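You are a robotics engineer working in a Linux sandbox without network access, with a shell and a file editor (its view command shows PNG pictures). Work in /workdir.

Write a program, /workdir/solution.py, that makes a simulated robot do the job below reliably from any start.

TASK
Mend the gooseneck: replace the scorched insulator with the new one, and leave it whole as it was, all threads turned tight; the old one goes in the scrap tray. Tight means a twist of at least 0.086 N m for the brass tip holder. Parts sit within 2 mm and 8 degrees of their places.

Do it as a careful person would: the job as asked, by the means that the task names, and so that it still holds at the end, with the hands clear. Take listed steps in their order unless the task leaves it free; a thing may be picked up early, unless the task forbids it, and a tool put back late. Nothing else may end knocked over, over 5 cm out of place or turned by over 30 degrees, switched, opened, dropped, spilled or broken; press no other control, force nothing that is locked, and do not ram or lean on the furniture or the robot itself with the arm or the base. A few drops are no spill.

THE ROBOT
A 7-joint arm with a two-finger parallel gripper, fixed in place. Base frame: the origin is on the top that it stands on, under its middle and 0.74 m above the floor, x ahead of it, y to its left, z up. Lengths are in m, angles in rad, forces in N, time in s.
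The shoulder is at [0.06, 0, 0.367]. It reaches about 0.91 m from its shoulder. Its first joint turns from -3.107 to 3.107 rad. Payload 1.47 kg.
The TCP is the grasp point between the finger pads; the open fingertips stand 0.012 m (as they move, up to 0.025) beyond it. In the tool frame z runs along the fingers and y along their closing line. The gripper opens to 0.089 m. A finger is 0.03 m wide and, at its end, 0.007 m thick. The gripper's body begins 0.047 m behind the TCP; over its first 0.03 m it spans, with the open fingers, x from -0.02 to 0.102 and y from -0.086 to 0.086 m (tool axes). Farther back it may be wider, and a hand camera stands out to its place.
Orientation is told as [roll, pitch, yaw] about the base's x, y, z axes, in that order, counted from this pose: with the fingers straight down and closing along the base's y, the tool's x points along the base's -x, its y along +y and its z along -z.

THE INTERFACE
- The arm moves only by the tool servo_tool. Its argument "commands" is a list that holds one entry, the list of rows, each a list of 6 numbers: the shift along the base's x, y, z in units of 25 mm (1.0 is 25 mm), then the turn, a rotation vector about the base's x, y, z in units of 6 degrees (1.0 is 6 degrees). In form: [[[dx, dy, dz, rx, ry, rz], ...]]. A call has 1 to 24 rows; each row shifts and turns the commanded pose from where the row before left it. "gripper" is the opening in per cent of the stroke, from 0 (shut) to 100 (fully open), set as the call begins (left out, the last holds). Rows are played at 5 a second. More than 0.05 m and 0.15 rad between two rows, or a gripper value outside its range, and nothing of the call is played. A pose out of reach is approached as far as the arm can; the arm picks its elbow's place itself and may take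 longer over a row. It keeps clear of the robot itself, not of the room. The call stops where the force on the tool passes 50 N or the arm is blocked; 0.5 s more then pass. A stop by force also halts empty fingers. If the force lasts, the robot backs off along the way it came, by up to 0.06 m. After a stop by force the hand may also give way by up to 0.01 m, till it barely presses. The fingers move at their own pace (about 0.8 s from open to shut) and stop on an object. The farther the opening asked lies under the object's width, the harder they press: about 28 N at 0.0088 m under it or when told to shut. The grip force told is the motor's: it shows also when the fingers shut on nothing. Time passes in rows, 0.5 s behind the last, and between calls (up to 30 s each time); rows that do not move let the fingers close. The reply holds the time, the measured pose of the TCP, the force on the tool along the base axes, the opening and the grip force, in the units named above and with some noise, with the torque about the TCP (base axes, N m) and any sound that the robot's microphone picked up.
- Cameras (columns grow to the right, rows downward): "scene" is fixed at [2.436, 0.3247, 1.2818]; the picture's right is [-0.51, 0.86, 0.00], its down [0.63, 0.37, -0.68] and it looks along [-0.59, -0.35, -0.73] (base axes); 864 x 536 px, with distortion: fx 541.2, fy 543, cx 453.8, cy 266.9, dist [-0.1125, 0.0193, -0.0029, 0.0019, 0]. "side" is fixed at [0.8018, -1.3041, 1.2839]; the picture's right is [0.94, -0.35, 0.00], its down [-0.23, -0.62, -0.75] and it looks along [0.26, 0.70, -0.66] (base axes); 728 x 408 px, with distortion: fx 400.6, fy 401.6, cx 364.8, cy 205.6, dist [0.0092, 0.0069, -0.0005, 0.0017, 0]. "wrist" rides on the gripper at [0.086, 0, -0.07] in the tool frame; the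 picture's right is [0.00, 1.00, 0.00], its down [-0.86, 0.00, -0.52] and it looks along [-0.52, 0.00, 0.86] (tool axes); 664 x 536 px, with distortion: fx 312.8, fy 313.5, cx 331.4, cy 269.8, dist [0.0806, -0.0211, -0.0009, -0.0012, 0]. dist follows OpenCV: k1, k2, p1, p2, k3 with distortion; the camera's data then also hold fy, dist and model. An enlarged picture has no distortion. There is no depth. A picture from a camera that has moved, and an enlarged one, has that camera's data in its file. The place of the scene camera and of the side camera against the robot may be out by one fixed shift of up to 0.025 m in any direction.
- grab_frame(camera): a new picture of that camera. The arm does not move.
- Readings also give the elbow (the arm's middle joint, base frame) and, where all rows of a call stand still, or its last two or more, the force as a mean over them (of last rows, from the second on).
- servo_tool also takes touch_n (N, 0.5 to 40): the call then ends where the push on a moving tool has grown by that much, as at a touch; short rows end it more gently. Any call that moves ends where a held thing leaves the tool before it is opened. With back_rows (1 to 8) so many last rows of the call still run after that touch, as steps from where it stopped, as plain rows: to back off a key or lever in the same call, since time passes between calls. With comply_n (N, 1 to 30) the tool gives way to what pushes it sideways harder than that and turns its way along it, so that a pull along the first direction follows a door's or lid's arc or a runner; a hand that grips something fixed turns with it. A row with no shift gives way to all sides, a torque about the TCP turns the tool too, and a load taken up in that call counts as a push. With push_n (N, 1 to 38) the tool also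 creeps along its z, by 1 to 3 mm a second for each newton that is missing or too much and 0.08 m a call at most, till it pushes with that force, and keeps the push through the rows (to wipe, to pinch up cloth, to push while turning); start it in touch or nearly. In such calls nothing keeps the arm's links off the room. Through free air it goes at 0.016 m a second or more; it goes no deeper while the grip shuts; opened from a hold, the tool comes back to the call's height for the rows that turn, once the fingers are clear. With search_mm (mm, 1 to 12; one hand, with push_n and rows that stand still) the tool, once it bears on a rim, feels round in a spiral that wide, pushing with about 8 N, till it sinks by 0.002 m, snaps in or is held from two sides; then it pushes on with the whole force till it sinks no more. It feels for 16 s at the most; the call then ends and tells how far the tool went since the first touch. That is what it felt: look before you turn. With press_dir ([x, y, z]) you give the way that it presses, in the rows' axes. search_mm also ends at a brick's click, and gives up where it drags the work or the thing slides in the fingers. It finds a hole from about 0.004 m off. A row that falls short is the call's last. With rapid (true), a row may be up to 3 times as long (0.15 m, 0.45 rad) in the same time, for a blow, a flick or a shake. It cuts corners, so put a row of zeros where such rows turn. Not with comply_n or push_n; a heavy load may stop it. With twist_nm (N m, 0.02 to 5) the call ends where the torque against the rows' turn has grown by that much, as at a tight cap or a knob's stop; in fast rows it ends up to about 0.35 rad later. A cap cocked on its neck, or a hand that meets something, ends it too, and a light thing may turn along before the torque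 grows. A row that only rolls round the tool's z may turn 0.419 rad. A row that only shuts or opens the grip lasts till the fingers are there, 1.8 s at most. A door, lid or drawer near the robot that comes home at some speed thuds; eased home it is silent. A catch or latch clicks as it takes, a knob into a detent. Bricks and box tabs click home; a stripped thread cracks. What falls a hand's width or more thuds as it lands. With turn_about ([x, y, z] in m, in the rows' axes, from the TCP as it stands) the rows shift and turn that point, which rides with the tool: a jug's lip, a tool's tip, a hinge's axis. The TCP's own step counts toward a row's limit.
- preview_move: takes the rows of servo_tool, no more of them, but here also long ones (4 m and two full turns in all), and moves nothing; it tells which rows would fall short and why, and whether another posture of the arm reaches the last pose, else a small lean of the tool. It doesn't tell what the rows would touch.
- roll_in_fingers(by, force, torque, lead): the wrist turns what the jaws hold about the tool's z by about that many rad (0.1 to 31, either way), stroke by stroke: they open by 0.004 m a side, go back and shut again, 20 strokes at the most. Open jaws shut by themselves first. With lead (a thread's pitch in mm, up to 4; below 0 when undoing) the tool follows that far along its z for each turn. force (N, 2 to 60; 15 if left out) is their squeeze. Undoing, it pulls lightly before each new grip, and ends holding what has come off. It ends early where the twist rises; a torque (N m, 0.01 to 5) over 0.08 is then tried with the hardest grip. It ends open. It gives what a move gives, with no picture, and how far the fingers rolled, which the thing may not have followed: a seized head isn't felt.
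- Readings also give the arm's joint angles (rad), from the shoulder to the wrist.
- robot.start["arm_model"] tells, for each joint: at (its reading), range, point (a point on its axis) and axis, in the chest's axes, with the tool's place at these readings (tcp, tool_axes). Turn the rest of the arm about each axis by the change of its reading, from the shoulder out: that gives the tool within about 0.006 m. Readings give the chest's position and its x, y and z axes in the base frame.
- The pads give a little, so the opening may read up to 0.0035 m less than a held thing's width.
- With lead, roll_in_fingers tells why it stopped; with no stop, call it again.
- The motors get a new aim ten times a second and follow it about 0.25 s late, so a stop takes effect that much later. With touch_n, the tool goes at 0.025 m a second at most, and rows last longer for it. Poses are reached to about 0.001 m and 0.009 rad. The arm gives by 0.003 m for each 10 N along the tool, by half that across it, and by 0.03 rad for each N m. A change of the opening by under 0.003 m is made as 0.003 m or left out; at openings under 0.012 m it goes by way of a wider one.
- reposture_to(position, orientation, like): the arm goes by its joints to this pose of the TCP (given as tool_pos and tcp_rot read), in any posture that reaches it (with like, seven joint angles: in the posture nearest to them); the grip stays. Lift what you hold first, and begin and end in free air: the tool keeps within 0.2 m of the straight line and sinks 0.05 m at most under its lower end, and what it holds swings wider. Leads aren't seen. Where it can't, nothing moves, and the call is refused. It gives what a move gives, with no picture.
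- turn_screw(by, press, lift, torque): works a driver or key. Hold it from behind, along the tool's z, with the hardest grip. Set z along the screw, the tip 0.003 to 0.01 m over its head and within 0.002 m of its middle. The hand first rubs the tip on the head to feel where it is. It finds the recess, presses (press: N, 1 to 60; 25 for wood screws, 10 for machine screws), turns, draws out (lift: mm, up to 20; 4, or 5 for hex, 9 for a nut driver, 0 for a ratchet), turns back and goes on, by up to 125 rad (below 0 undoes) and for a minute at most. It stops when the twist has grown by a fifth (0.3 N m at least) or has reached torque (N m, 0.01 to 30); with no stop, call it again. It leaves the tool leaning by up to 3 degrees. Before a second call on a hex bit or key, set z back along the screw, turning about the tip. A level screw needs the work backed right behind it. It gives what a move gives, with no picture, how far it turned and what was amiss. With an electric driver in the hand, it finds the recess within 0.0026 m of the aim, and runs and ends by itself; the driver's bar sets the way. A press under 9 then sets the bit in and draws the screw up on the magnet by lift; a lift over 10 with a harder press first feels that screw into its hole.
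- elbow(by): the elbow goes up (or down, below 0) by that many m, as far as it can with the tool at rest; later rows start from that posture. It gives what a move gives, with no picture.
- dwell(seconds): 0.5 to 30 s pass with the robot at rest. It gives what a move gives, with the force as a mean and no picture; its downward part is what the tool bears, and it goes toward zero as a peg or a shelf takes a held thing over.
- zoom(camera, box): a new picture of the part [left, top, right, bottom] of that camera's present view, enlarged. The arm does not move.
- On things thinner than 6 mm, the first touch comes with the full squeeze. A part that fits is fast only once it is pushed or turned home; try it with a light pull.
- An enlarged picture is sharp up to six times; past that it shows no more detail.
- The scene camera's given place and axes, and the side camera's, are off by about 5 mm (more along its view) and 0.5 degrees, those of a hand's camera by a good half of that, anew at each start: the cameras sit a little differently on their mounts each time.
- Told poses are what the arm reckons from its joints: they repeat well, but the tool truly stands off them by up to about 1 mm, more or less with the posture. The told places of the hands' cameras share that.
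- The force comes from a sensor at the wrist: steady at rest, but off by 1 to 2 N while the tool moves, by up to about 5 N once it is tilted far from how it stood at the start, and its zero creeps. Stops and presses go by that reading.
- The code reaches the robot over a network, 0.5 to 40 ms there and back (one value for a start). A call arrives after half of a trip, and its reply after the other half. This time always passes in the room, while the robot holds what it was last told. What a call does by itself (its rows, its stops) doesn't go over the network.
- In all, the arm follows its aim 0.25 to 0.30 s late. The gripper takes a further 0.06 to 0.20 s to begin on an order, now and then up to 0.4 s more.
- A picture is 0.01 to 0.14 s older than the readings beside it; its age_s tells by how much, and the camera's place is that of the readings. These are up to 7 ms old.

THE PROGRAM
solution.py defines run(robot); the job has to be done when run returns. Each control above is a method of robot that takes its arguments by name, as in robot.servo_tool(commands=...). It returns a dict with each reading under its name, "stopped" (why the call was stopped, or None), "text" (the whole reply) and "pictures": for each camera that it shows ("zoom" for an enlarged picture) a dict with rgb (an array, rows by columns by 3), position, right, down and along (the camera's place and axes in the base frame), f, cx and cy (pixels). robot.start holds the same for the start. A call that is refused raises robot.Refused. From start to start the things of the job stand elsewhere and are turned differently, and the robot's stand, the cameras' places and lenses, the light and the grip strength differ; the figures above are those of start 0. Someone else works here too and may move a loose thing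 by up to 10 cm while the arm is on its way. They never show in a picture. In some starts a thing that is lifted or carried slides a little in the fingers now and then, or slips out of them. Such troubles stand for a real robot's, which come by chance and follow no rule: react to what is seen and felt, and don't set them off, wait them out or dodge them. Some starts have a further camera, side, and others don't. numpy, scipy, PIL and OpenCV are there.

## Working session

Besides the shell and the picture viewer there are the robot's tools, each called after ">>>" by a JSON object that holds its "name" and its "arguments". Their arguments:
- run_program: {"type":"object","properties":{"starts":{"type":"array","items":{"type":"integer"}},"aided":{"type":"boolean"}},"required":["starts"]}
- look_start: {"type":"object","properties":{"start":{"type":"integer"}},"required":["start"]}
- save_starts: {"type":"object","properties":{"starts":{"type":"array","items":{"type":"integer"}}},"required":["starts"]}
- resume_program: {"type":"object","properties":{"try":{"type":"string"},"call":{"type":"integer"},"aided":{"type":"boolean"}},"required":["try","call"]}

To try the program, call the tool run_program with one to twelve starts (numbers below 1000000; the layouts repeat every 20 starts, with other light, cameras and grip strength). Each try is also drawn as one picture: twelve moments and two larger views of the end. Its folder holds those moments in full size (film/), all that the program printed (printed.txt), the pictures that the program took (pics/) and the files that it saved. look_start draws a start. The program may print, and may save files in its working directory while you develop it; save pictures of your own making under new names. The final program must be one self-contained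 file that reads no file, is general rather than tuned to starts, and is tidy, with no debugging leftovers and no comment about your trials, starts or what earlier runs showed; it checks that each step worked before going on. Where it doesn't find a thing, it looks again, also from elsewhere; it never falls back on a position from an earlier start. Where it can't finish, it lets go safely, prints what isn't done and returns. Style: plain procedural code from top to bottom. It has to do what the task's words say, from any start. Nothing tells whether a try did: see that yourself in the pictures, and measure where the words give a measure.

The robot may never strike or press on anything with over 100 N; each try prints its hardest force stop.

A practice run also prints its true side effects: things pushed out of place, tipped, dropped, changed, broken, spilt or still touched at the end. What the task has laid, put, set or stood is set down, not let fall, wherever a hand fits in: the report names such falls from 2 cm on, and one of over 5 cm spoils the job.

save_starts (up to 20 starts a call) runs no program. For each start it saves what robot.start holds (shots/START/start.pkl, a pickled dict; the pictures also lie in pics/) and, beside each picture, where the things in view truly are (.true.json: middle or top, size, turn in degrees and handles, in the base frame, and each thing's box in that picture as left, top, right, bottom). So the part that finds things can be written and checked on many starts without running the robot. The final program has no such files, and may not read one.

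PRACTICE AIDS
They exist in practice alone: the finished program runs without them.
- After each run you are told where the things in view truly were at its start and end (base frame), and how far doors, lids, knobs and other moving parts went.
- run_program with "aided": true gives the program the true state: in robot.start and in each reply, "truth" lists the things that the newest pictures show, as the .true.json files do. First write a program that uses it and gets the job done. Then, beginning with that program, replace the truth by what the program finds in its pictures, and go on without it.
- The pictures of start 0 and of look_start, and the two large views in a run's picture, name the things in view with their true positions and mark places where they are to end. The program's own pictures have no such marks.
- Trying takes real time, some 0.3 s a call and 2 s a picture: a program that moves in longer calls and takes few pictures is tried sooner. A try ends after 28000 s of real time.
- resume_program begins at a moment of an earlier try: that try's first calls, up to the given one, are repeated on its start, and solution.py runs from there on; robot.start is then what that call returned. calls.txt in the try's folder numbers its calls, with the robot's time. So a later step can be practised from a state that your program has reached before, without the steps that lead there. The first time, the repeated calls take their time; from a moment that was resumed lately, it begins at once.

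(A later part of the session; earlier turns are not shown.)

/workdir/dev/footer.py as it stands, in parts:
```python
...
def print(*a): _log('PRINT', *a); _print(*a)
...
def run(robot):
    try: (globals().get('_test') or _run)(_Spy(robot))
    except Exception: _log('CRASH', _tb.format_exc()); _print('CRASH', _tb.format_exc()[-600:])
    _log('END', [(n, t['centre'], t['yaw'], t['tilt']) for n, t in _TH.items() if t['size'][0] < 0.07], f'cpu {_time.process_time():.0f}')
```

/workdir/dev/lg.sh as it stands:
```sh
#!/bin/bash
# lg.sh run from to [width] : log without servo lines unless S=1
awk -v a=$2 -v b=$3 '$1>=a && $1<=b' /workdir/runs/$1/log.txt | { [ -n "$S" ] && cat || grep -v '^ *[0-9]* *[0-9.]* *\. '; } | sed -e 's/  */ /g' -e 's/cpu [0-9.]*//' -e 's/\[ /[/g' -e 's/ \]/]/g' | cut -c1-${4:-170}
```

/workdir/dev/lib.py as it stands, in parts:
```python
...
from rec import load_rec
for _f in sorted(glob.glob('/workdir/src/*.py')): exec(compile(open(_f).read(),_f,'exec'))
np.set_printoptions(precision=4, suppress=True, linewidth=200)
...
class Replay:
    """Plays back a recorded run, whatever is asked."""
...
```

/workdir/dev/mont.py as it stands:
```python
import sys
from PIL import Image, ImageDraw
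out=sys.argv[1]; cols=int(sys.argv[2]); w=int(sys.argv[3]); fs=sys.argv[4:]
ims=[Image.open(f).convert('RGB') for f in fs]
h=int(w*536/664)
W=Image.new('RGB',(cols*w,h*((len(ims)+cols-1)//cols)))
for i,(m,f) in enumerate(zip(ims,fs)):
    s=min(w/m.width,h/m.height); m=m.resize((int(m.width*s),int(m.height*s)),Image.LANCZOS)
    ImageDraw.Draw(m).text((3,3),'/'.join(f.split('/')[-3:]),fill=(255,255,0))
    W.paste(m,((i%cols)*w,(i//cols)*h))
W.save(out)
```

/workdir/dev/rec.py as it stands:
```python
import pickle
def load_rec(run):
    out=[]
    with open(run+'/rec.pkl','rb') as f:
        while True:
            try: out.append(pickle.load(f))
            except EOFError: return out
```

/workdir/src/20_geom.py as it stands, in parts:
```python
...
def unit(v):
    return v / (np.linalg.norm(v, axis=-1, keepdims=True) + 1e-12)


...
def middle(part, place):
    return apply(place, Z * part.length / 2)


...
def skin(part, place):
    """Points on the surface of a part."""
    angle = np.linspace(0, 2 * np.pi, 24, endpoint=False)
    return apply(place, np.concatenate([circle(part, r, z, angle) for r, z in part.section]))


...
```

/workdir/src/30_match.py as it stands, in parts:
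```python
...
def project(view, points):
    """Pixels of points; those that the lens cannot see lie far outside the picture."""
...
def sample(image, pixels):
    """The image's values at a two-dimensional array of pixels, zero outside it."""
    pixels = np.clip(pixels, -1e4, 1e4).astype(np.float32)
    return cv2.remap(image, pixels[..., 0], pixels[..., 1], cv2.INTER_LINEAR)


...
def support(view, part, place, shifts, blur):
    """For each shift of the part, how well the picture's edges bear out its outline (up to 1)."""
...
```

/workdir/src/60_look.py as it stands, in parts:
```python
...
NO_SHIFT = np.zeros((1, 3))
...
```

```bash
cd /workdir && python - <<'E'
import sys; sys.path.insert(0,'dev')
from rec import load_rec
import numpy as np
R=load_rec('runs/026_start15')
print(R[0][2]['arm_model'])
last=None
for i,r in enumerate(R):
    if 'joint angles' in r[2] and r[0]!='zoom' and r[0]!='grab_frame':
        J=np.array(r[2]['joint angles'])
        if last is None or np.abs(J[:6]-last[:6]).max()>0.3:
            print(i,r[0],r[2]['tool_pos'],np.round(r[2]['tcp_rot'],2),np.round(J,2),r[2]['elbow'][2]); last=J
    if i>260: break
E
```

```text
{'at': [1.67709, -1.01299, -1.21231, 2.01097, -0.91996, 1.61408, -2.4761], 'range': [[-3.05433, 3.05433], [-2.02458, 2.05949], [-3.05433, 3.05433], [-0.05236, 3.15905], [-3.05433, 3.05433], [-1.65806, 3.10669], [-3.05433, 3.05433]], 'point': [[0.06, 0.0, 0.0], [0.06, 0.0, 0.0], [0.0864, -0.2472, 0.1551], [0.1342, -0.2323, 0.1707], [0.4399, -0.0709, 0.2327], [0.4399, -0.0709, 0.2327], [0.4998, -0.024, 0.1357]], 'axis': [[0.0, 0.0, 1.0], [-0.9943, -0.1062, 0.0], [0.0901, -0.8437, 0.5293], [-0.4015, 0.4556, 0.7945], [0.7862, 0.6164, 0.0438], [-0.617, 0.787, -0.0005], [0.0008, -0.0001, -1.0]], 'slides': [False, False, False, False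, False, False, False], 'tcp': [0.4999, -0.024, -0.0141], 'tool_axes': [[-1.0, 0.0006, -0.0008], [0.0006, 1.0, -0.0001], [0.0008, -0.0001, -1.0]]}
0 start [0.4997, -0.0237, 0.3528] [0. 0. 0.] [ 1.68 -1.01 -1.21  2.01 -0.92  1.61 -2.48] 0.5381
1 servo_tool [0.4424, 0.2843, 0.3494] [-0.  -0.  -2.5] [ 1.97  0.04 -1.35  1.96  0.05  1.17 -0.04] 0.659
3 servo_tool [0.5343, 0.28, 0.3197] [ 0.   -0.   -2.61] [ 1.43  0.51 -1.1   1.69  0.48  1.25 -0.32] 0.611
10 servo_tool [0.5309, 0.2776, 0.2145] [ 0.   -0.    1.87] [ 1.53  0.85 -1.26  1.82  0.89  1.18  1.24] 0.549
16 servo_tool [0.492, 0.242, 0.2992] [ 0.   -0.   -1.11] [ 1.45  0.2  -1.    1.99  0.19  1.06 -1.66] 0.6492
20 servo_tool [0.5297, 0.275, 0.2143] [-0.   -0.   -0.81] [ 1.24  0.51 -0.8   1.87  0.44  0.95 -2.1 ] 0.6049
23 servo_tool [0.4698, 0.2698, 0.3189] [ 0.    0.   -2.56] [ 1.86  0.33 -1.4   1.96  0.36  1.14 -0.26] 0.6411
26 servo_tool [0.5305, 0.2739, 0.2143] [ 0.   -0.01 -2.61] [ 1.4   0.65 -1.03  1.85  0.65  1.04 -0.42] 0.5851
36 servo_tool [0.5328, 0.3865, 0.2268] [ 0.   -0.   -2.46] [ 1.34  0.78 -0.9   1.51  0.64  1.17 -0.37] 0.552
44 servo_tool [0.5296, 0.2755, 0.2144] [-0.   -0.   -2.61] [ 1.39  0.62 -1.01  1.86  0.62  1.02 -0.42] 0.588
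55 servo_tool [0.4276, 0.3863, 0.0416] [ 0.    0.   -2.34] [ 1.46  0.88 -0.67  1.9   0.86  0.68 -0.55] 0.5219
58 servo_tool [0.4279, 0.3865, 0.2151] [ 0.01  0.   -2.34] [ 1.66  0.54 -0.96  1.92  0.54  0.96 -0.35] 0.602
63 servo_tool [0.5299, 0.2758, 0.2149] [-0.   -0.    1.67] [ 1.55  0.88 -1.3   1.83  0.93  1.2   1.42] 0.5419
67 servo_tool [0.5302, 0.2763, 0.1424] [ 0.    0.   -1.47] [ 1.18  0.64 -0.71  1.9   0.57  0.81 -1.52] 0.5778
70 servo_tool [0.5304, 0.2756, 0.143] [-0.    0.    1.66] [ 1.5   0.98 -1.17  1.86  1.04  1.08  1.37] 0.5141
72 servo_tool [0.5303, 0.2757, 0.1435] [ 0.    0.   -1.47] [ 1.18  0.64 -0.72  1.9   0.58  0.81 -1.52] 0.578
75 servo_tool [0.5313, 0.2756, 0.1435] [-0.   -0.    1.66] [ 1.49  0.97 -1.17  1.86  1.04  1.08  1.38] 0.516
77 servo_tool [0.5303, 0.2762, 0.1438] [-0.   -0.   -1.48] [ 1.18  0.65 -0.72  1.89  0.57  0.82 -1.51] 0.577
80 servo_tool [0.5308, 0.2753, 0.1438] [-0.    0.    1.66] [ 1.49  0.98 -1.17  1.85  1.04  1.09  1.38] 0.5138
82 servo_tool [0.5305, 0.275, 0.1443] [-0.    0.01 -1.46] [ 1.18  0.64 -0.72  1.9   0.58  0.82 -1.53] 0.5791
85 servo_tool [0.5312, 0.2759, 0.1443] [-0.   -0.    1.67] [ 1.49  0.98 -1.18  1.85  1.04  1.09  1.37] 0.514
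87 servo_tool [0.5301, 0.2758, 0.1445] [ 0.   -0.   -1.47] [ 1.18  0.64 -0.72  1.9   0.57  0.82 -1.52] 0.5781
90 servo_tool [0.5302, 0.2766, 0.145] [-0.    0.    1.67] [ 1.5   0.98 -1.18  1.85  1.04  1.09  1.38] 0.5141
92 servo_tool [0.5303, 0.2749, 0.1455] [-0.    0.   -1.47] [ 1.17  0.63 -0.71  1.9   0.57  0.82 -1.52] 0.58
95 servo_tool [0.5301, 0.2758, 0.1462] [-0.   -0.    1.67] [ 1.49  0.96 -1.17  1.86  1.03  1.09  1.37] 0.517
97 servo_tool [0.5305, 0.2759, 0.1459] [ 0.   -0.   -1.48] [ 1.18  0.64 -0.72  1.9   0.56  0.82 -1.5 ] 0.5791
100 servo_tool [0.5308, 0.2755, 0.1466] [-0.    0.    1.66] [ 1.5   0.97 -1.18  1.86  1.04  1.09  1.38] 0.5159
102 servo_tool [0.5301, 0.2758, 0.1471] [ 0.    0.   -1.47] [ 1.18  0.63 -0.72  1.91  0.56  0.81 -1.52] 0.5801
105 servo_tool [0.531, 0.2753, 0.1469] [-0.   -0.    1.66] [ 1.49  0.96 -1.18  1.86  1.03  1.09  1.38] 0.517
107 servo_tool [0.5306, 0.2749, 0.1478] [-0.    0.   -1.47] [ 1.18  0.63 -0.72  1.9   0.56  0.83 -1.51] 0.58
111 servo_tool [0.4073, 0.1128, 0.1642] [ 0.   -0.01 -2.82] [ 1.99  0.3  -1.63  2.59  0.51  0.64 -0.38] 0.648
113 servo_tool [0.4073, 0.1122, 0.0406] [ 0.   -0.   -2.82] [ 1.15  0.56 -0.65  2.5   1.07  0.38 -0.79] 0.5931
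116 servo_tool [0.4071, 0.1126, 0.2155] [ 0.   -0.   -2.82] [ 2.31  0.39 -1.99  2.55  0.49  0.82 -0.38] 0.6461
120 servo_tool [0.629, 0.3361, 0.2508] [ 0.    0.17 -2.61] [ 1.13  0.78 -0.84  1.45  0.66  1.03 -0.36] 0.5521
122 servo_tool [0.53, 0.2761, 0.2152] [-0.01  0.   -2.62] [ 1.34  0.58 -0.93  1.86  0.56  0.99 -0.37] 0.5961
132 servo_tool [0.6271, 0.3363, 0.2505] [-0.    0.2  -2.61] [ 1.14  0.75 -0.83  1.5   0.66  0.97 -0.37] 0.5581
134 servo_tool [0.6671, 0.3646, 0.1696] [0.   0.25 2.63] [ 1.1   1.18 -0.96  1.1   0.72  1.09  0.82] 0.4521
141 servo_tool [0.6283, 0.3353, 0.2501] [-0.    0.2  -2.61] [ 1.13  0.74 -0.82  1.5   0.65  0.96 -0.36] 0.559
145 servo_tool [0.4795, 0.1803, 0.2155] [-0.   -0.   -2.74] [ 1.55  0.29 -1.18  2.24  0.37  0.83 -0.27] 0.642
147 servo_tool [0.4789, 0.1801, 0.2156] [-0.    0.    1.97] [ 1.74  0.57 -1.42  2.22  0.71  0.96  1.06] 0.609
149 servo_tool [0.4778, 0.1799, 0.0307] [ 0.01 -0.    1.98] [ 1.31  0.88 -0.84  2.16  1.16  0.68  0.78] 0.5261
153 servo_tool [0.4775, 0.1793, 0.1659] [ 0.01 -0.    1.98] [ 1.61  0.63 -1.24  2.23  0.82  0.88  0.99] 0.594
155 servo_tool [0.527, 0.3104, 0.1652] [0.   0.   1.67] [ 1.47  0.88 -1.09  1.79  0.89  1.06  1.52] 0.536
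164 servo_tool [0.5305, 0.2756, 0.2151] [-0.    0.   -2.61] [ 1.28  0.53 -0.85  1.87  0.49  0.96 -0.33] 0.6019
166 servo_tool [0.4067, 0.1135, 0.2151] [-0.01  0.   -2.83] [ 1.38 -0.35 -1.07  2.57 -0.43  0.79  0.32] 0.651
170 servo_tool [0.407, 0.112, 0.0276] [ 0.    0.   -1.76] [ 2.55 -0.65 -2.44  2.46 -1.24  0.43 -0.16] 0.5752
174 servo_tool [0.4072, 0.1122, 0.1645] [ 0.    0.   -1.76] [ 1.78 -0.34 -1.52  2.59 -0.58  0.65 -0.64] 0.6439
176 servo_tool [0.5589, 0.256, 0.164] [-0.    0.   -0.61] [ 2.73 -0.89 -2.05  1.78 -0.9   1.07 -1.5 ] 0.5339
190 servo_tool [0.5312, 0.2752, 0.2141] [-0.    0.   -1.46] [ 2.62 -1.04 -1.72  1.8  -1.07  1.32 -0.51] 0.5081
194 servo_tool [0.5306, 0.2752, 0.1454] [-0.  -0.   2.1] [ 2.79 -0.83 -2.12  1.87 -0.87  0.97  2.11] 0.5449
196 servo_tool [0.5304, 0.2758, 0.146] [ 0.    0.   -1.03] [ 2.64 -1.16 -1.8   1.84 -1.22  1.25 -0.88] 0.472
198 servo_tool [0.5304, 0.2756, 0.1443] [0.  0.  2.1] [ 2.79 -0.84 -2.11  1.87 -0.88  0.98  2.13] 0.5419
200 servo_tool [0.5295, 0.2754, 0.1447] [ 0.    0.   -1.03] [ 2.64 -1.17 -1.8   1.84 -1.23  1.26 -0.87] 0.4711
202 servo_tool [0.5303, 0.2754, 0.1436] [0.  0.  2.1] [ 2.79 -0.85 -2.1   1.87 -0.89  0.98  2.13] 0.5411
204 servo_tool [0.5296, 0.2751, 0.1443] [ 0.    0.   -1.03] [ 2.63 -1.17 -1.8   1.84 -1.23  1.26 -0.87] 0.47
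206 servo_tool [0.5303, 0.2754, 0.1436] [-0.   -0.    2.09] [ 2.78 -0.85 -2.1   1.87 -0.89  0.98  2.14] 0.541
208 servo_tool [0.5298, 0.2749, 0.1445] [ 0.    0.   -1.04] [ 2.63 -1.17 -1.8   1.84 -1.23  1.26 -0.87] 0.4701
210 servo_tool [0.5303, 0.2752, 0.144] [0.  0.  2.1] [ 2.78 -0.85 -2.1   1.87 -0.9   0.98  2.14] 0.5409
212 servo_tool [0.5296, 0.2747, 0.1435] [ 0.    0.   -1.04] [ 2.63 -1.18 -1.8   1.84 -1.23  1.26 -0.87] 0.469
214 servo_tool [0.5304, 0.2752, 0.1428] [ 0.  -0.   2.1] [ 2.78 -0.85 -2.1   1.87 -0.9   0.98  2.13] 0.54
216 servo_tool [0.5302, 0.2748, 0.1423] [ 0.    0.   -1.05] [ 2.63 -1.18 -1.8   1.84 -1.23  1.25 -0.86] 0.469
222 servo_tool [0.5302, 0.2751, 0.1419] [-0.    0.    2.27] [ 2.77 -0.87 -2.08  1.87 -0.93  1.    1.99] 0.536
228 servo_tool [0.43, 0.3869, 0.2147] [ 0.    0.   -2.33] [ 2.87 -0.96 -1.76  1.86 -1.01  1.26  0.63] 0.528
232 servo_tool [0.4291, 0.3866, 0.0284] [ 0.    0.   -2.34] [ 3.03 -1.21 -2.1   1.84 -1.31  0.99  0.75] 0.4449
235 servo_tool [0.4282, 0.3867, 0.216] [ 0.    0.   -2.33] [ 2.87 -0.95 -1.75  1.86 -1.    1.25  0.63] 0.529
243 servo_tool [0.4711, 0.2703, 0.321] [ 0.    0.   -2.56] [ 2.44 -0.81 -1.48  1.9  -0.82  1.4   0.59] 0.5721
246 servo_tool [0.4754, 0.4331, 0.2352] [ 0.    0.   -1.91] [ 3.06 -1.25 -1.6   1.52 -1.25  1.56  0.2 ] 0.4589
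```

```bash
cd /workdir && cp -r src dev/src_v1 && cat > dev/t11.py <<'E'
exec(open('/workdir/dev/lib.py').read().replace('/workdir/src','/workdir/dev/src_v1'))
out=[]
_w=is_white
def is_white(view,part,place):
    points = skin(part, place); centre = middle(part, place)
    own = sample(view.rgb, project(view, centre + 0.85 * (points - centre))[None])[0]
    around = sample(view.rgb, project(view, centre + 0.025 * unit(points - centre))[None])[0]
    s=support(view,part,place,NO_SHIFT,0.0002)[0]
    if s>0.5: print(RUN,rb.i,part.name[:8],'%.2f'%s,np.percentile(own,65,axis=0).round(),np.median(own,axis=0).round(),np.median(around,axis=0).round(),flush=True)
    return _w(view,part,place)
for RUN in sys.argv[1:]:
    rb=Replay(RUN)
    try: run(rb)
    except End as e: print(RUN,'end',e)
E
(OMP_NUM_THREADS=1 python dev/t11.py 025_start2 025_start3 025_start4 025_start8 026_start5 026_start6 026_start7 026_start9 > dev/c1.txt 2>&1 &) ; OMP_NUM_THREADS=1 timeout 570 python dev/t11.py 026_start10 026_start12 026_start13 026_start14 026_start15 026_start16 026_start17 > dev/c2.txt 2>&1; cat dev/c1.txt dev/c2.txt | sed -e 's/  */ /g' | sort -k3,3 -s | cut -c5-100
```

```text
ng again: a pose was out of reach.
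ng again: a pose was out of reach.
ng again: a pose was out of reach.
ng again: a pose was out of reach.
ng again: a pose was out of reach.
ng again: a pose was out of reach.
ng again: a pose was out of reach.
ng again: a pose was out of reach.
ng again: a pose was out of reach.
ng again: a pose was out of reach.
ng again: a pose was out of reach.
start2 61 gas diff 0.93 [212. 153. 152.] [142. 97. 94.] [63. 86. 74.]
start2 231 gas diff 0.93 [206. 149. 148.] [140. 95. 92.] [61. 84. 71.]
start2 235 gas diff 0.93 [103. 76. 74.] [52. 29. 27.] [32. 38. 32.]
start3 59 gas diff 0.92 [234. 162. 155.] [177. 115. 110.] [76. 99. 81.]
start3 229 gas diff 0.92 [249. 172. 164.] [194. 123. 117.] [ 81. 106. 86.]
start3 233 gas diff 0.91 [102. 68. 66.] [64. 44. 42.] [34. 44. 36.]
start4 59 gas diff 0.93 [204. 137. 130.] [138. 88. 82.] [63. 79. 64.]
start4 227 gas diff 0.93 [203. 134. 128.] [123. 79. 73.] [62. 78. 64.]
start4 231 gas diff 0.92 [74. 46. 41.] [51. 29. 24.] [33. 33. 27.]
start8 60 gas diff 0.91 [253. 190. 184.] [151. 107. 98.] [ 93. 118. 98.]
start8 230 gas diff 0.91 [253. 176. 171.] [142. 96. 89.] [ 86. 109. 90.]
start8 234 gas diff 0.91 [116. 77. 73.] [68. 44. 39.] [38. 44. 38.]
start5 63 gas diff 0.84 [255. 254. 254.] [248. 208. 193.] [155. 194. 156.]
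start5 70 gas diff 0.82 [254. 254. 254.] [144. 102. 81.] [165. 204. 166.]
start5 74 gas diff 0.54 [42. 40. 26.] [30. 38. 24.] [ 97. 117. 93.]
start5 77 gas diff 0.83 [255. 255. 255.] [254. 254. 254.] [164. 205. 166.]
start5 86 gas diff 0.84 [254. 254. 253.] [135. 97. 79.] [157. 193. 158.]
start5 92 gas diff 0.83 [254. 254. 254.] [132. 89. 75.] [160. 196. 161.]
start5 99 gas diff 0.84 [255. 254. 254.] [254. 253. 252.] [161. 204. 163.]
start5 107 gas diff 0.88 [254. 254. 251.] [215. 152. 138.] [140. 182. 144.]
start5 107 gas diff 0.51 [255. 253. 248.] [207. 138. 124.] [140. 183. 144.]
start5 123 gas diff 0.87 [254. 248. 243.] [151. 99. 92.] [153. 189. 154.]
start5 126 gas diff 0.51 [75. 85. 89.] [72. 79. 84.] [71. 78. 84.]
start6 59 gas diff 0.91 [236. 166. 163.] [136. 97. 91.] [ 77. 102. 85.]
start6 230 gas diff 0.91 [230. 162. 159.] [138. 94. 89.] [74. 99. 83.]
start6 234 gas diff 0.92 [115. 75. 71.] [103. 67. 63.] [30. 41. 34.]
start10 59 gas diff 0.92 [253. 177. 169.] [201. 135. 127.] [ 82. 108. 89.]
start10 253 gas diff 0.92 [245. 171. 164.] [183. 125. 118.] [ 79. 105. 85.]
start10 257 gas diff 0.90 [106. 69. 66.] [96. 64. 58.] [45. 52. 43.]
start12 59 gas diff 0.93 [247. 173. 172.] [177. 122. 118.] [ 77. 101. 86.]
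start12 228 gas diff 0.93 [248. 176. 174.] [176. 117. 113.] [ 79. 103. 88.]
start12 232 gas diff 0.93 [114. 77. 74.] [80. 49. 44.] [45. 49. 43.]
start13 61 gas diff 0.91 [254. 197. 193.] [233. 151. 146.] [ 93. 120. 101.]
start14 60 gas diff 0.91 [204. 134. 132.] [165. 102. 101.] [63. 81. 68.]
start14 231 gas diff 0.91 [198. 130. 128.] [157. 99. 96.] [61. 79. 66.]
start14 235 gas diff 0.93 [115. 70. 67.] [96. 59. 56.] [25. 30. 24.]
start15 60 gas diff 0.93 [249. 181. 180.] [183. 123. 121.] [ 82. 105. 90.]
start15 229 gas diff 0.92 [228. 159. 158.] [165. 110. 108.] [71. 92. 79.]
start15 245 gas diff 0.84 [193. 127. 126.] [126. 81. 79.] [55. 75. 62.]
start16 60 gas diff 0.93 [254. 206. 213.] [191. 132. 134.] [ 91. 120. 108.]
start16 231 gas diff 0.93 [254. 201. 209.] [184. 129. 130.] [ 89. 118. 106.]
start16 235 gas diff 0.93 [162. 119. 122.] [70. 43. 40.] [48. 56. 51.]
start17 61 gas diff 0.93 [235. 179. 172.] [167. 113. 105.] [ 80. 104. 85.]
start17 231 gas diff 0.93 [245. 186. 179.] [180. 124. 115.] [ 84. 109. 89.]
start17 235 gas diff 0.93 [150. 108. 103.] [66. 36. 33.] [44. 51. 42.]
gooseneck is mended.
gooseneck is mended.
gooseneck is mended.
gooseneck is mended.
gooseneck is mended.
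gooseneck is mended.
gooseneck is mended.
gooseneck is mended.
hand is not clear of the work, as a pose was out of reach.
gooseneck is mended.
gooseneck is mended.
start2 27 new insu 0.82 [215. 224. 223.] [187. 193. 188.] [65. 90. 76.]
start2 147 new insu 0.81 [226. 235. 231.] [215. 223. 220.] [66. 94. 78.]
start2 151 new insu 0.89 [122. 125. 121.] [88. 91. 87.] [47. 60. 52.]
start3 25 new insu 0.86 [250. 248. 244.] [211. 202. 190.] [ 89. 112. 93.]
start3 145 new insu 0.80 [238. 234. 227.] [230. 224. 214.] [ 79. 101. 82.]
start3 149 new insu 0.87 [94. 91. 81.] [59. 58. 55.] [49. 56. 47.]
start4 25 new insu 0.83 [247. 242. 232.] [201. 193. 181.] [ 79. 101. 81.]
start4 145 new insu 0.82 [252. 247. 236.] [246. 240. 229.] [ 79. 101. 82.]
start4 149 new insu 0.84 [165. 159. 149.] [144. 139. 129.] [35. 47. 36.]
start8 26 new insu 0.79 [253. 253. 252.] [244. 239. 231.] [ 88. 110. 93.]
start8 146 new insu 0.82 [252. 242. 233.] [245. 235. 226.] [ 78. 100. 83.]
start8 150 new insu 0.85 [199. 189. 178.] [166. 161. 149.] [38. 51. 41.]
start5 25 new insu 0.65 [255. 255. 255.] [255. 255. 254.] [162. 203. 165.]
start5 25 new insu 0.57 [255. 255. 254.] [254. 254. 240.] [161. 202. 163.]
start6 25 new insu 0.83 [215. 216. 211.] [172. 173. 168.] [69. 93. 78.]
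start6 145 new insu 0.82 [245. 245. 239.] [240. 241. 235.] [ 78. 103. 86.]
start6 149 new insu 0.83 [163. 163. 156.] [141. 143. 136.] [28. 40. 32.]
start7 24 new insu 0.81 [254. 254. 253.] [231. 216. 201.] [111. 135. 108.]
start10 25 new insu 0.80 [254. 254. 254.] [242. 240. 229.] [ 93. 119. 100.]
start10 145 new insu 0.80 [254. 254. 247.] [249. 249. 242.] [ 80. 108. 88.]
start10 149 new insu 0.87 [124. 121. 111.] [75. 74. 67.] [52. 68. 55.]
start12 25 new insu 0.75 [255. 255. 254.] [254. 254. 252.] [119. 151. 130.]
start12 25 new insu 0.53 [237. 238. 232.] [182. 183. 177.] [118. 150. 129.]
start12 145 new insu 0.67 [255. 255. 255.] [254. 254. 254.] [115. 151. 128.]
start12 149 new insu 0.83 [94. 93. 85.] [73. 73. 64.] [55. 69. 59.]
start13 26 new insu 0.81 [255. 255. 254.] [240. 233. 224.] [ 97. 123. 103.]
start14 26 new insu 0.84 [236. 226. 220.] [172. 165. 156.] [77. 97. 82.]
start14 146 new insu 0.83 [231. 222. 216.] [221. 212. 206.] [71. 92. 76.]
start14 150 new insu 0.85 [123. 116. 112.] [92. 89. 84.] [41. 54. 44.]
start15 25 new insu 0.77 [222. 226. 231.] [213. 213. 212.] [ 85. 111. 94.]
start15 25 new insu 0.64 [196. 195. 191.] [148. 149. 145.] [ 83. 108. 92.]
start15 146 new insu 0.76 [239. 244. 249.] [237. 242. 242.] [ 86. 115. 97.]
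start15 150 new insu 0.83 [185. 183. 179.] [158. 157. 151.] [39. 52. 43.]
start16 25 new insu 0.70 [254. 254. 254.] [253. 253. 253.] [111. 145. 132.]
start16 25 new insu 0.55 [251. 252. 252.] [194. 201. 203.] [107. 141. 128.]
start16 146 new insu 0.71 [254. 254. 254.] [253. 253. 253.] [102. 140. 126.]
start16 150 new insu 0.80 [249. 250. 250.] [202. 207. 205.] [48. 67. 59.]
start17 26 new insu 0.70 [241. 243. 247.] [240. 242. 245.] [104. 134. 112.]
start17 26 new insu 0.57 [225. 227. 219.] [165. 165. 156.] [102. 133. 111.]
start17 147 new insu 0.73 [239. 241. 244.] [238. 240. 242.] [ 93. 126. 103.]
start17 151 new insu 0.82 [217. 214. 203.] [179. 180. 167.] [43. 58. 47.]
start2 145 scorched 0.78 [77. 60. 50.] [73. 57. 48.] [160. 72. 71.]
start2 290 scorched 0.78 [74. 58. 48.] [70. 55. 46.] [156. 71. 69.]
start3 143 scorched 0.80 [84. 62. 49.] [79. 59. 47.] [173. 72. 67.]
start3 288 scorched 0.80 [85. 62. 50.] [81. 60. 48.] [176. 73. 69.]
start4 143 scorched 0.83 [85. 61. 48.] [80. 58. 46.] [181. 74. 69.]
start4 289 scorched 0.83 [88. 64. 50.] [82. 60. 48.] [186. 76. 71.]
start8 144 scorched 0.80 [88. 63. 51.] [85. 61. 49.] [182. 71. 70.]
start8 290 scorched 0.81 [95. 69. 55.] [90. 65. 53.] [195. 78. 76.]
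start6 143 scorched 0.82 [75. 57. 46.] [70. 53. 45.] [159. 69. 66.]
start6 292 scorched 0.82 [81. 61. 50.] [76. 58. 48.] [169. 74. 71.]
start10 143 scorched 0.83 [93. 70. 56.] [88. 67. 55.] [193. 85. 80.]
start10 314 scorched 0.83 [92. 69. 55.] [86. 67. 54.] [190. 83. 79.]
start12 143 scorched 0.82 [109. 81. 67.] [104. 78. 65.] [217. 90. 89.]
start12 288 scorched 0.82 [114. 85. 70.] [108. 82. 68.] [226. 95. 94.]
start14 144 scorched 0.82 [70. 50. 40.] [66. 47. 39.] [148. 58. 56.]
start14 290 scorched 0.81 [71. 50. 41.] [67. 48. 40.] [150. 59. 57.]
start15 144 scorched 0.78 [99. 74. 61.] [93. 70. 59.] [203. 89. 88.]
start16 144 scorched 0.83 [118. 92. 81.] [110. 87. 79.] [237. 113. 118.]
start16 290 scorched 0.82 [121. 94. 82.] [112. 89. 80.] [241. 116. 120.]
start17 145 scorched 0.82 [118. 90. 73.] [113. 87. 71.] [237. 111. 105.]
start17 291 scorched 0.81 [112. 85. 69.] [106. 81. 67.] [227. 107. 100.]
ped, as the gas diffuser is nowhere to be seen. Not done: take the gas diffuser off, unscrew the
ng again: the tip holder has to be stood up and taken afresh.
ng again: the tip holder has turned in the fingers.
ng again: the fingers missed the tip holder.
ped, as the neck of the torch is nowhere to be seen. Not done: unscrew the tip holder, scrap the
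ng again: the gas diffuser is no longer where it was.
ped, as the same step has failed too often. Not done: put the gas diffuser on, push the gas shro
```

```bash
cd /workdir && ls runs/026_start5/dbg | head -40 | tr '\n' ' ' && python dev/mont.py pics/m.png 4 400 runs/026_start5/dbg/00{04,07,09,25,28,33}_*.jpg runs/026_start5/dbg/00{50,51,52,53,54,63}_*.jpg 2>&1 | tail -3
```

```text
    fp = builtins.open(filename, "rb")
FileNotFoundError: [Errno 2] No such file or directory: 'runs/026_start5/dbg/0007_*.jpg'
```

```bash
cd /workdir/runs/026_start5/dbg && python /workdir/dev/mont.py /workdir/pics/m.png 4 400 0004_001.jpg 0009_003.jpg 0025_008.jpg 0025_009.jpg 0025_011.jpg 0031_032.jpg 0038_033.jpg 0040_034.jpg 0046_035.jpg 0048_036.jpg 0055_037.jpg 0063_039.jpg; cd /workdir; dev/lg.sh 026_start5 22 31 150
```

```text
 24 26.8 identify new insulator [0.2853 0.5104 0.01]
 25 26.8 match new insulator 0.65 <[0.2875 0.5095 0.] z[0. 0. 1.] x-84>
 25 26.8 match new insulator 0.30 <[0.28 0.513 0.0135] z[0.84 -0.54 0.] x57>
 25 26.8 match new insulator 0.31 <[0.2801 0.513 0.0138] z[0.84 -0.54 -0.02] x59>
 25 26.8 match new insulator 0.44 <[0.2806 0.5138 0.0141] z[0.69 -0.64 -0.34] x78>
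 25 26.8 match new insulator 0.41 <[0.2807 0.5138 0.0139] z[0.7 -0.64 -0.32] x76>
 25 26.8 match new insulator 0.57 <[0.2838 0.5106 0.014] z[-0. -0. -1.] x36>
 25 26.8 = identify (0.648, <[0.2875 0.5095 0.] z[0. 0. 1.] x-84>) 
 25 26.8 identify new insulator [-0.091 0.4295 0.01]
 26 26.8 match new insulator 0.08 <[-0.102 0.4295 0.] z[0. 0. 1.] x-41>
 26 26.8 match new insulator 0.16 <[-0.0749 0.4353 0.0135] z[-0.98 -0.22 0.] x-77>
 26 26.8 match new insulator 0.14 <[-0.0745 0.4355 0.0138] z[-0.98 -0.21 -0.05] x-73>
 26 26.8 match new insulator 0.20 <[-0.1007 0.4352 0.0141] z[0.94 -0.01 -0.34] x120>
 26 26.8 match new insulator 0.21 <[-0.1009 0.4344 0.0142] z[0.93 -0.01 -0.36] x121>
 26 26.8 match new insulator 0.11 <[-0.1003 0.428 0.014] z[0. -0. -1.] x79>
 26 26.8 = identify (0.000, <[-0.102 0.4295 0.] z[0. 0. 1.] x-41>) 
 26 26.8 identify new insulator [-0.0597 0.1766 0.01]
 27 26.8 match new insulator 0.07 <[-0.0581 0.1699 0.] z[0. 0. 1.] x-26>
 27 26.8 match new insulator 0.10 <[-0.0523 0.1839 0.0135] z[-0.12 -0.99 0.] x-7>
 27 26.8 match new insulator 0.10 <[-0.0523 0.1839 0.0135] z[-0.12 -0.99 -0.] x-7>
 27 26.8 match new insulator 0.10 <[-0.0534 0.1809 0.0141] z[-0.27 -0.9 -0.34] x14>
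 27 26.8 match new insulator 0.10 <[-0.0534 0.181 0.0141] z[-0.27 -0.9 -0.35] x15>
 27 26.8 match new insulator 0.05 <[-0.0599 0.174 0.014] z[0. -0. -1.] x94>
 27 26.8 = identify (0.000, <[-0.0581 0.1699 0.] z[0. 0. 1.] x-26>) 
 27 26.8 identify new insulator [0.2495 0.0117 0.01]
 28 26.8 match new insulator 0.14 <[0.2549 -0.0014 0.] z[0. 0. 1.] x-146>
 28 26.8 match new insulator 0.12 <[0.2537 0.001 0.0135] z[-0.68 0.74 0.] x-138>
 28 26.8 match new insulator 0.11 <[0.2536 0.0009 0.0136] z[-0.67 0.74 -0.01] x-137>
 28 26.8 match new insulator 0.12 <[0.2638 0.012 0.0141] z[-0.94 -0. -0.34] x-59>
 28 26.8 match new insulator 0.15 <[0.2643 0.0122 0.0139] z[-0.95 -0.01 -0.31] x-61>
 28 26.8 match new insulator 0.18 <[0.2427 0.0088 0.014] z[-0. -0. -1.] x-26>
 28 26.8 = identify (0.179, <[0.2427 0.0088 0.014] z[-0. -0. -1.] x-26>) 
 28 26.8 = search None at <[0.2875 0.5095 0.] z[0. 0. 1.] x-84> ERR [0.5 0.5 0.] tilt 0 yaw -73.0 
 28 26.8 take_off gas shroud
 28 26.8 find gas shroud
 30 32.9 see_on_neck gas shroud
 31 32.9 match gas shroud 0.92 <[0.1807 0.5197 0.1033] z[-0. -0. 1.] x-106>
 31 32.9 = see_on_neck True at <[0.1807 0.52 0.104] z[0. 0. 1.] x-106> ERR [0.7 0. 0.] tilt 0 yaw -130.0 
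 31 32.9 take gas shroud
```

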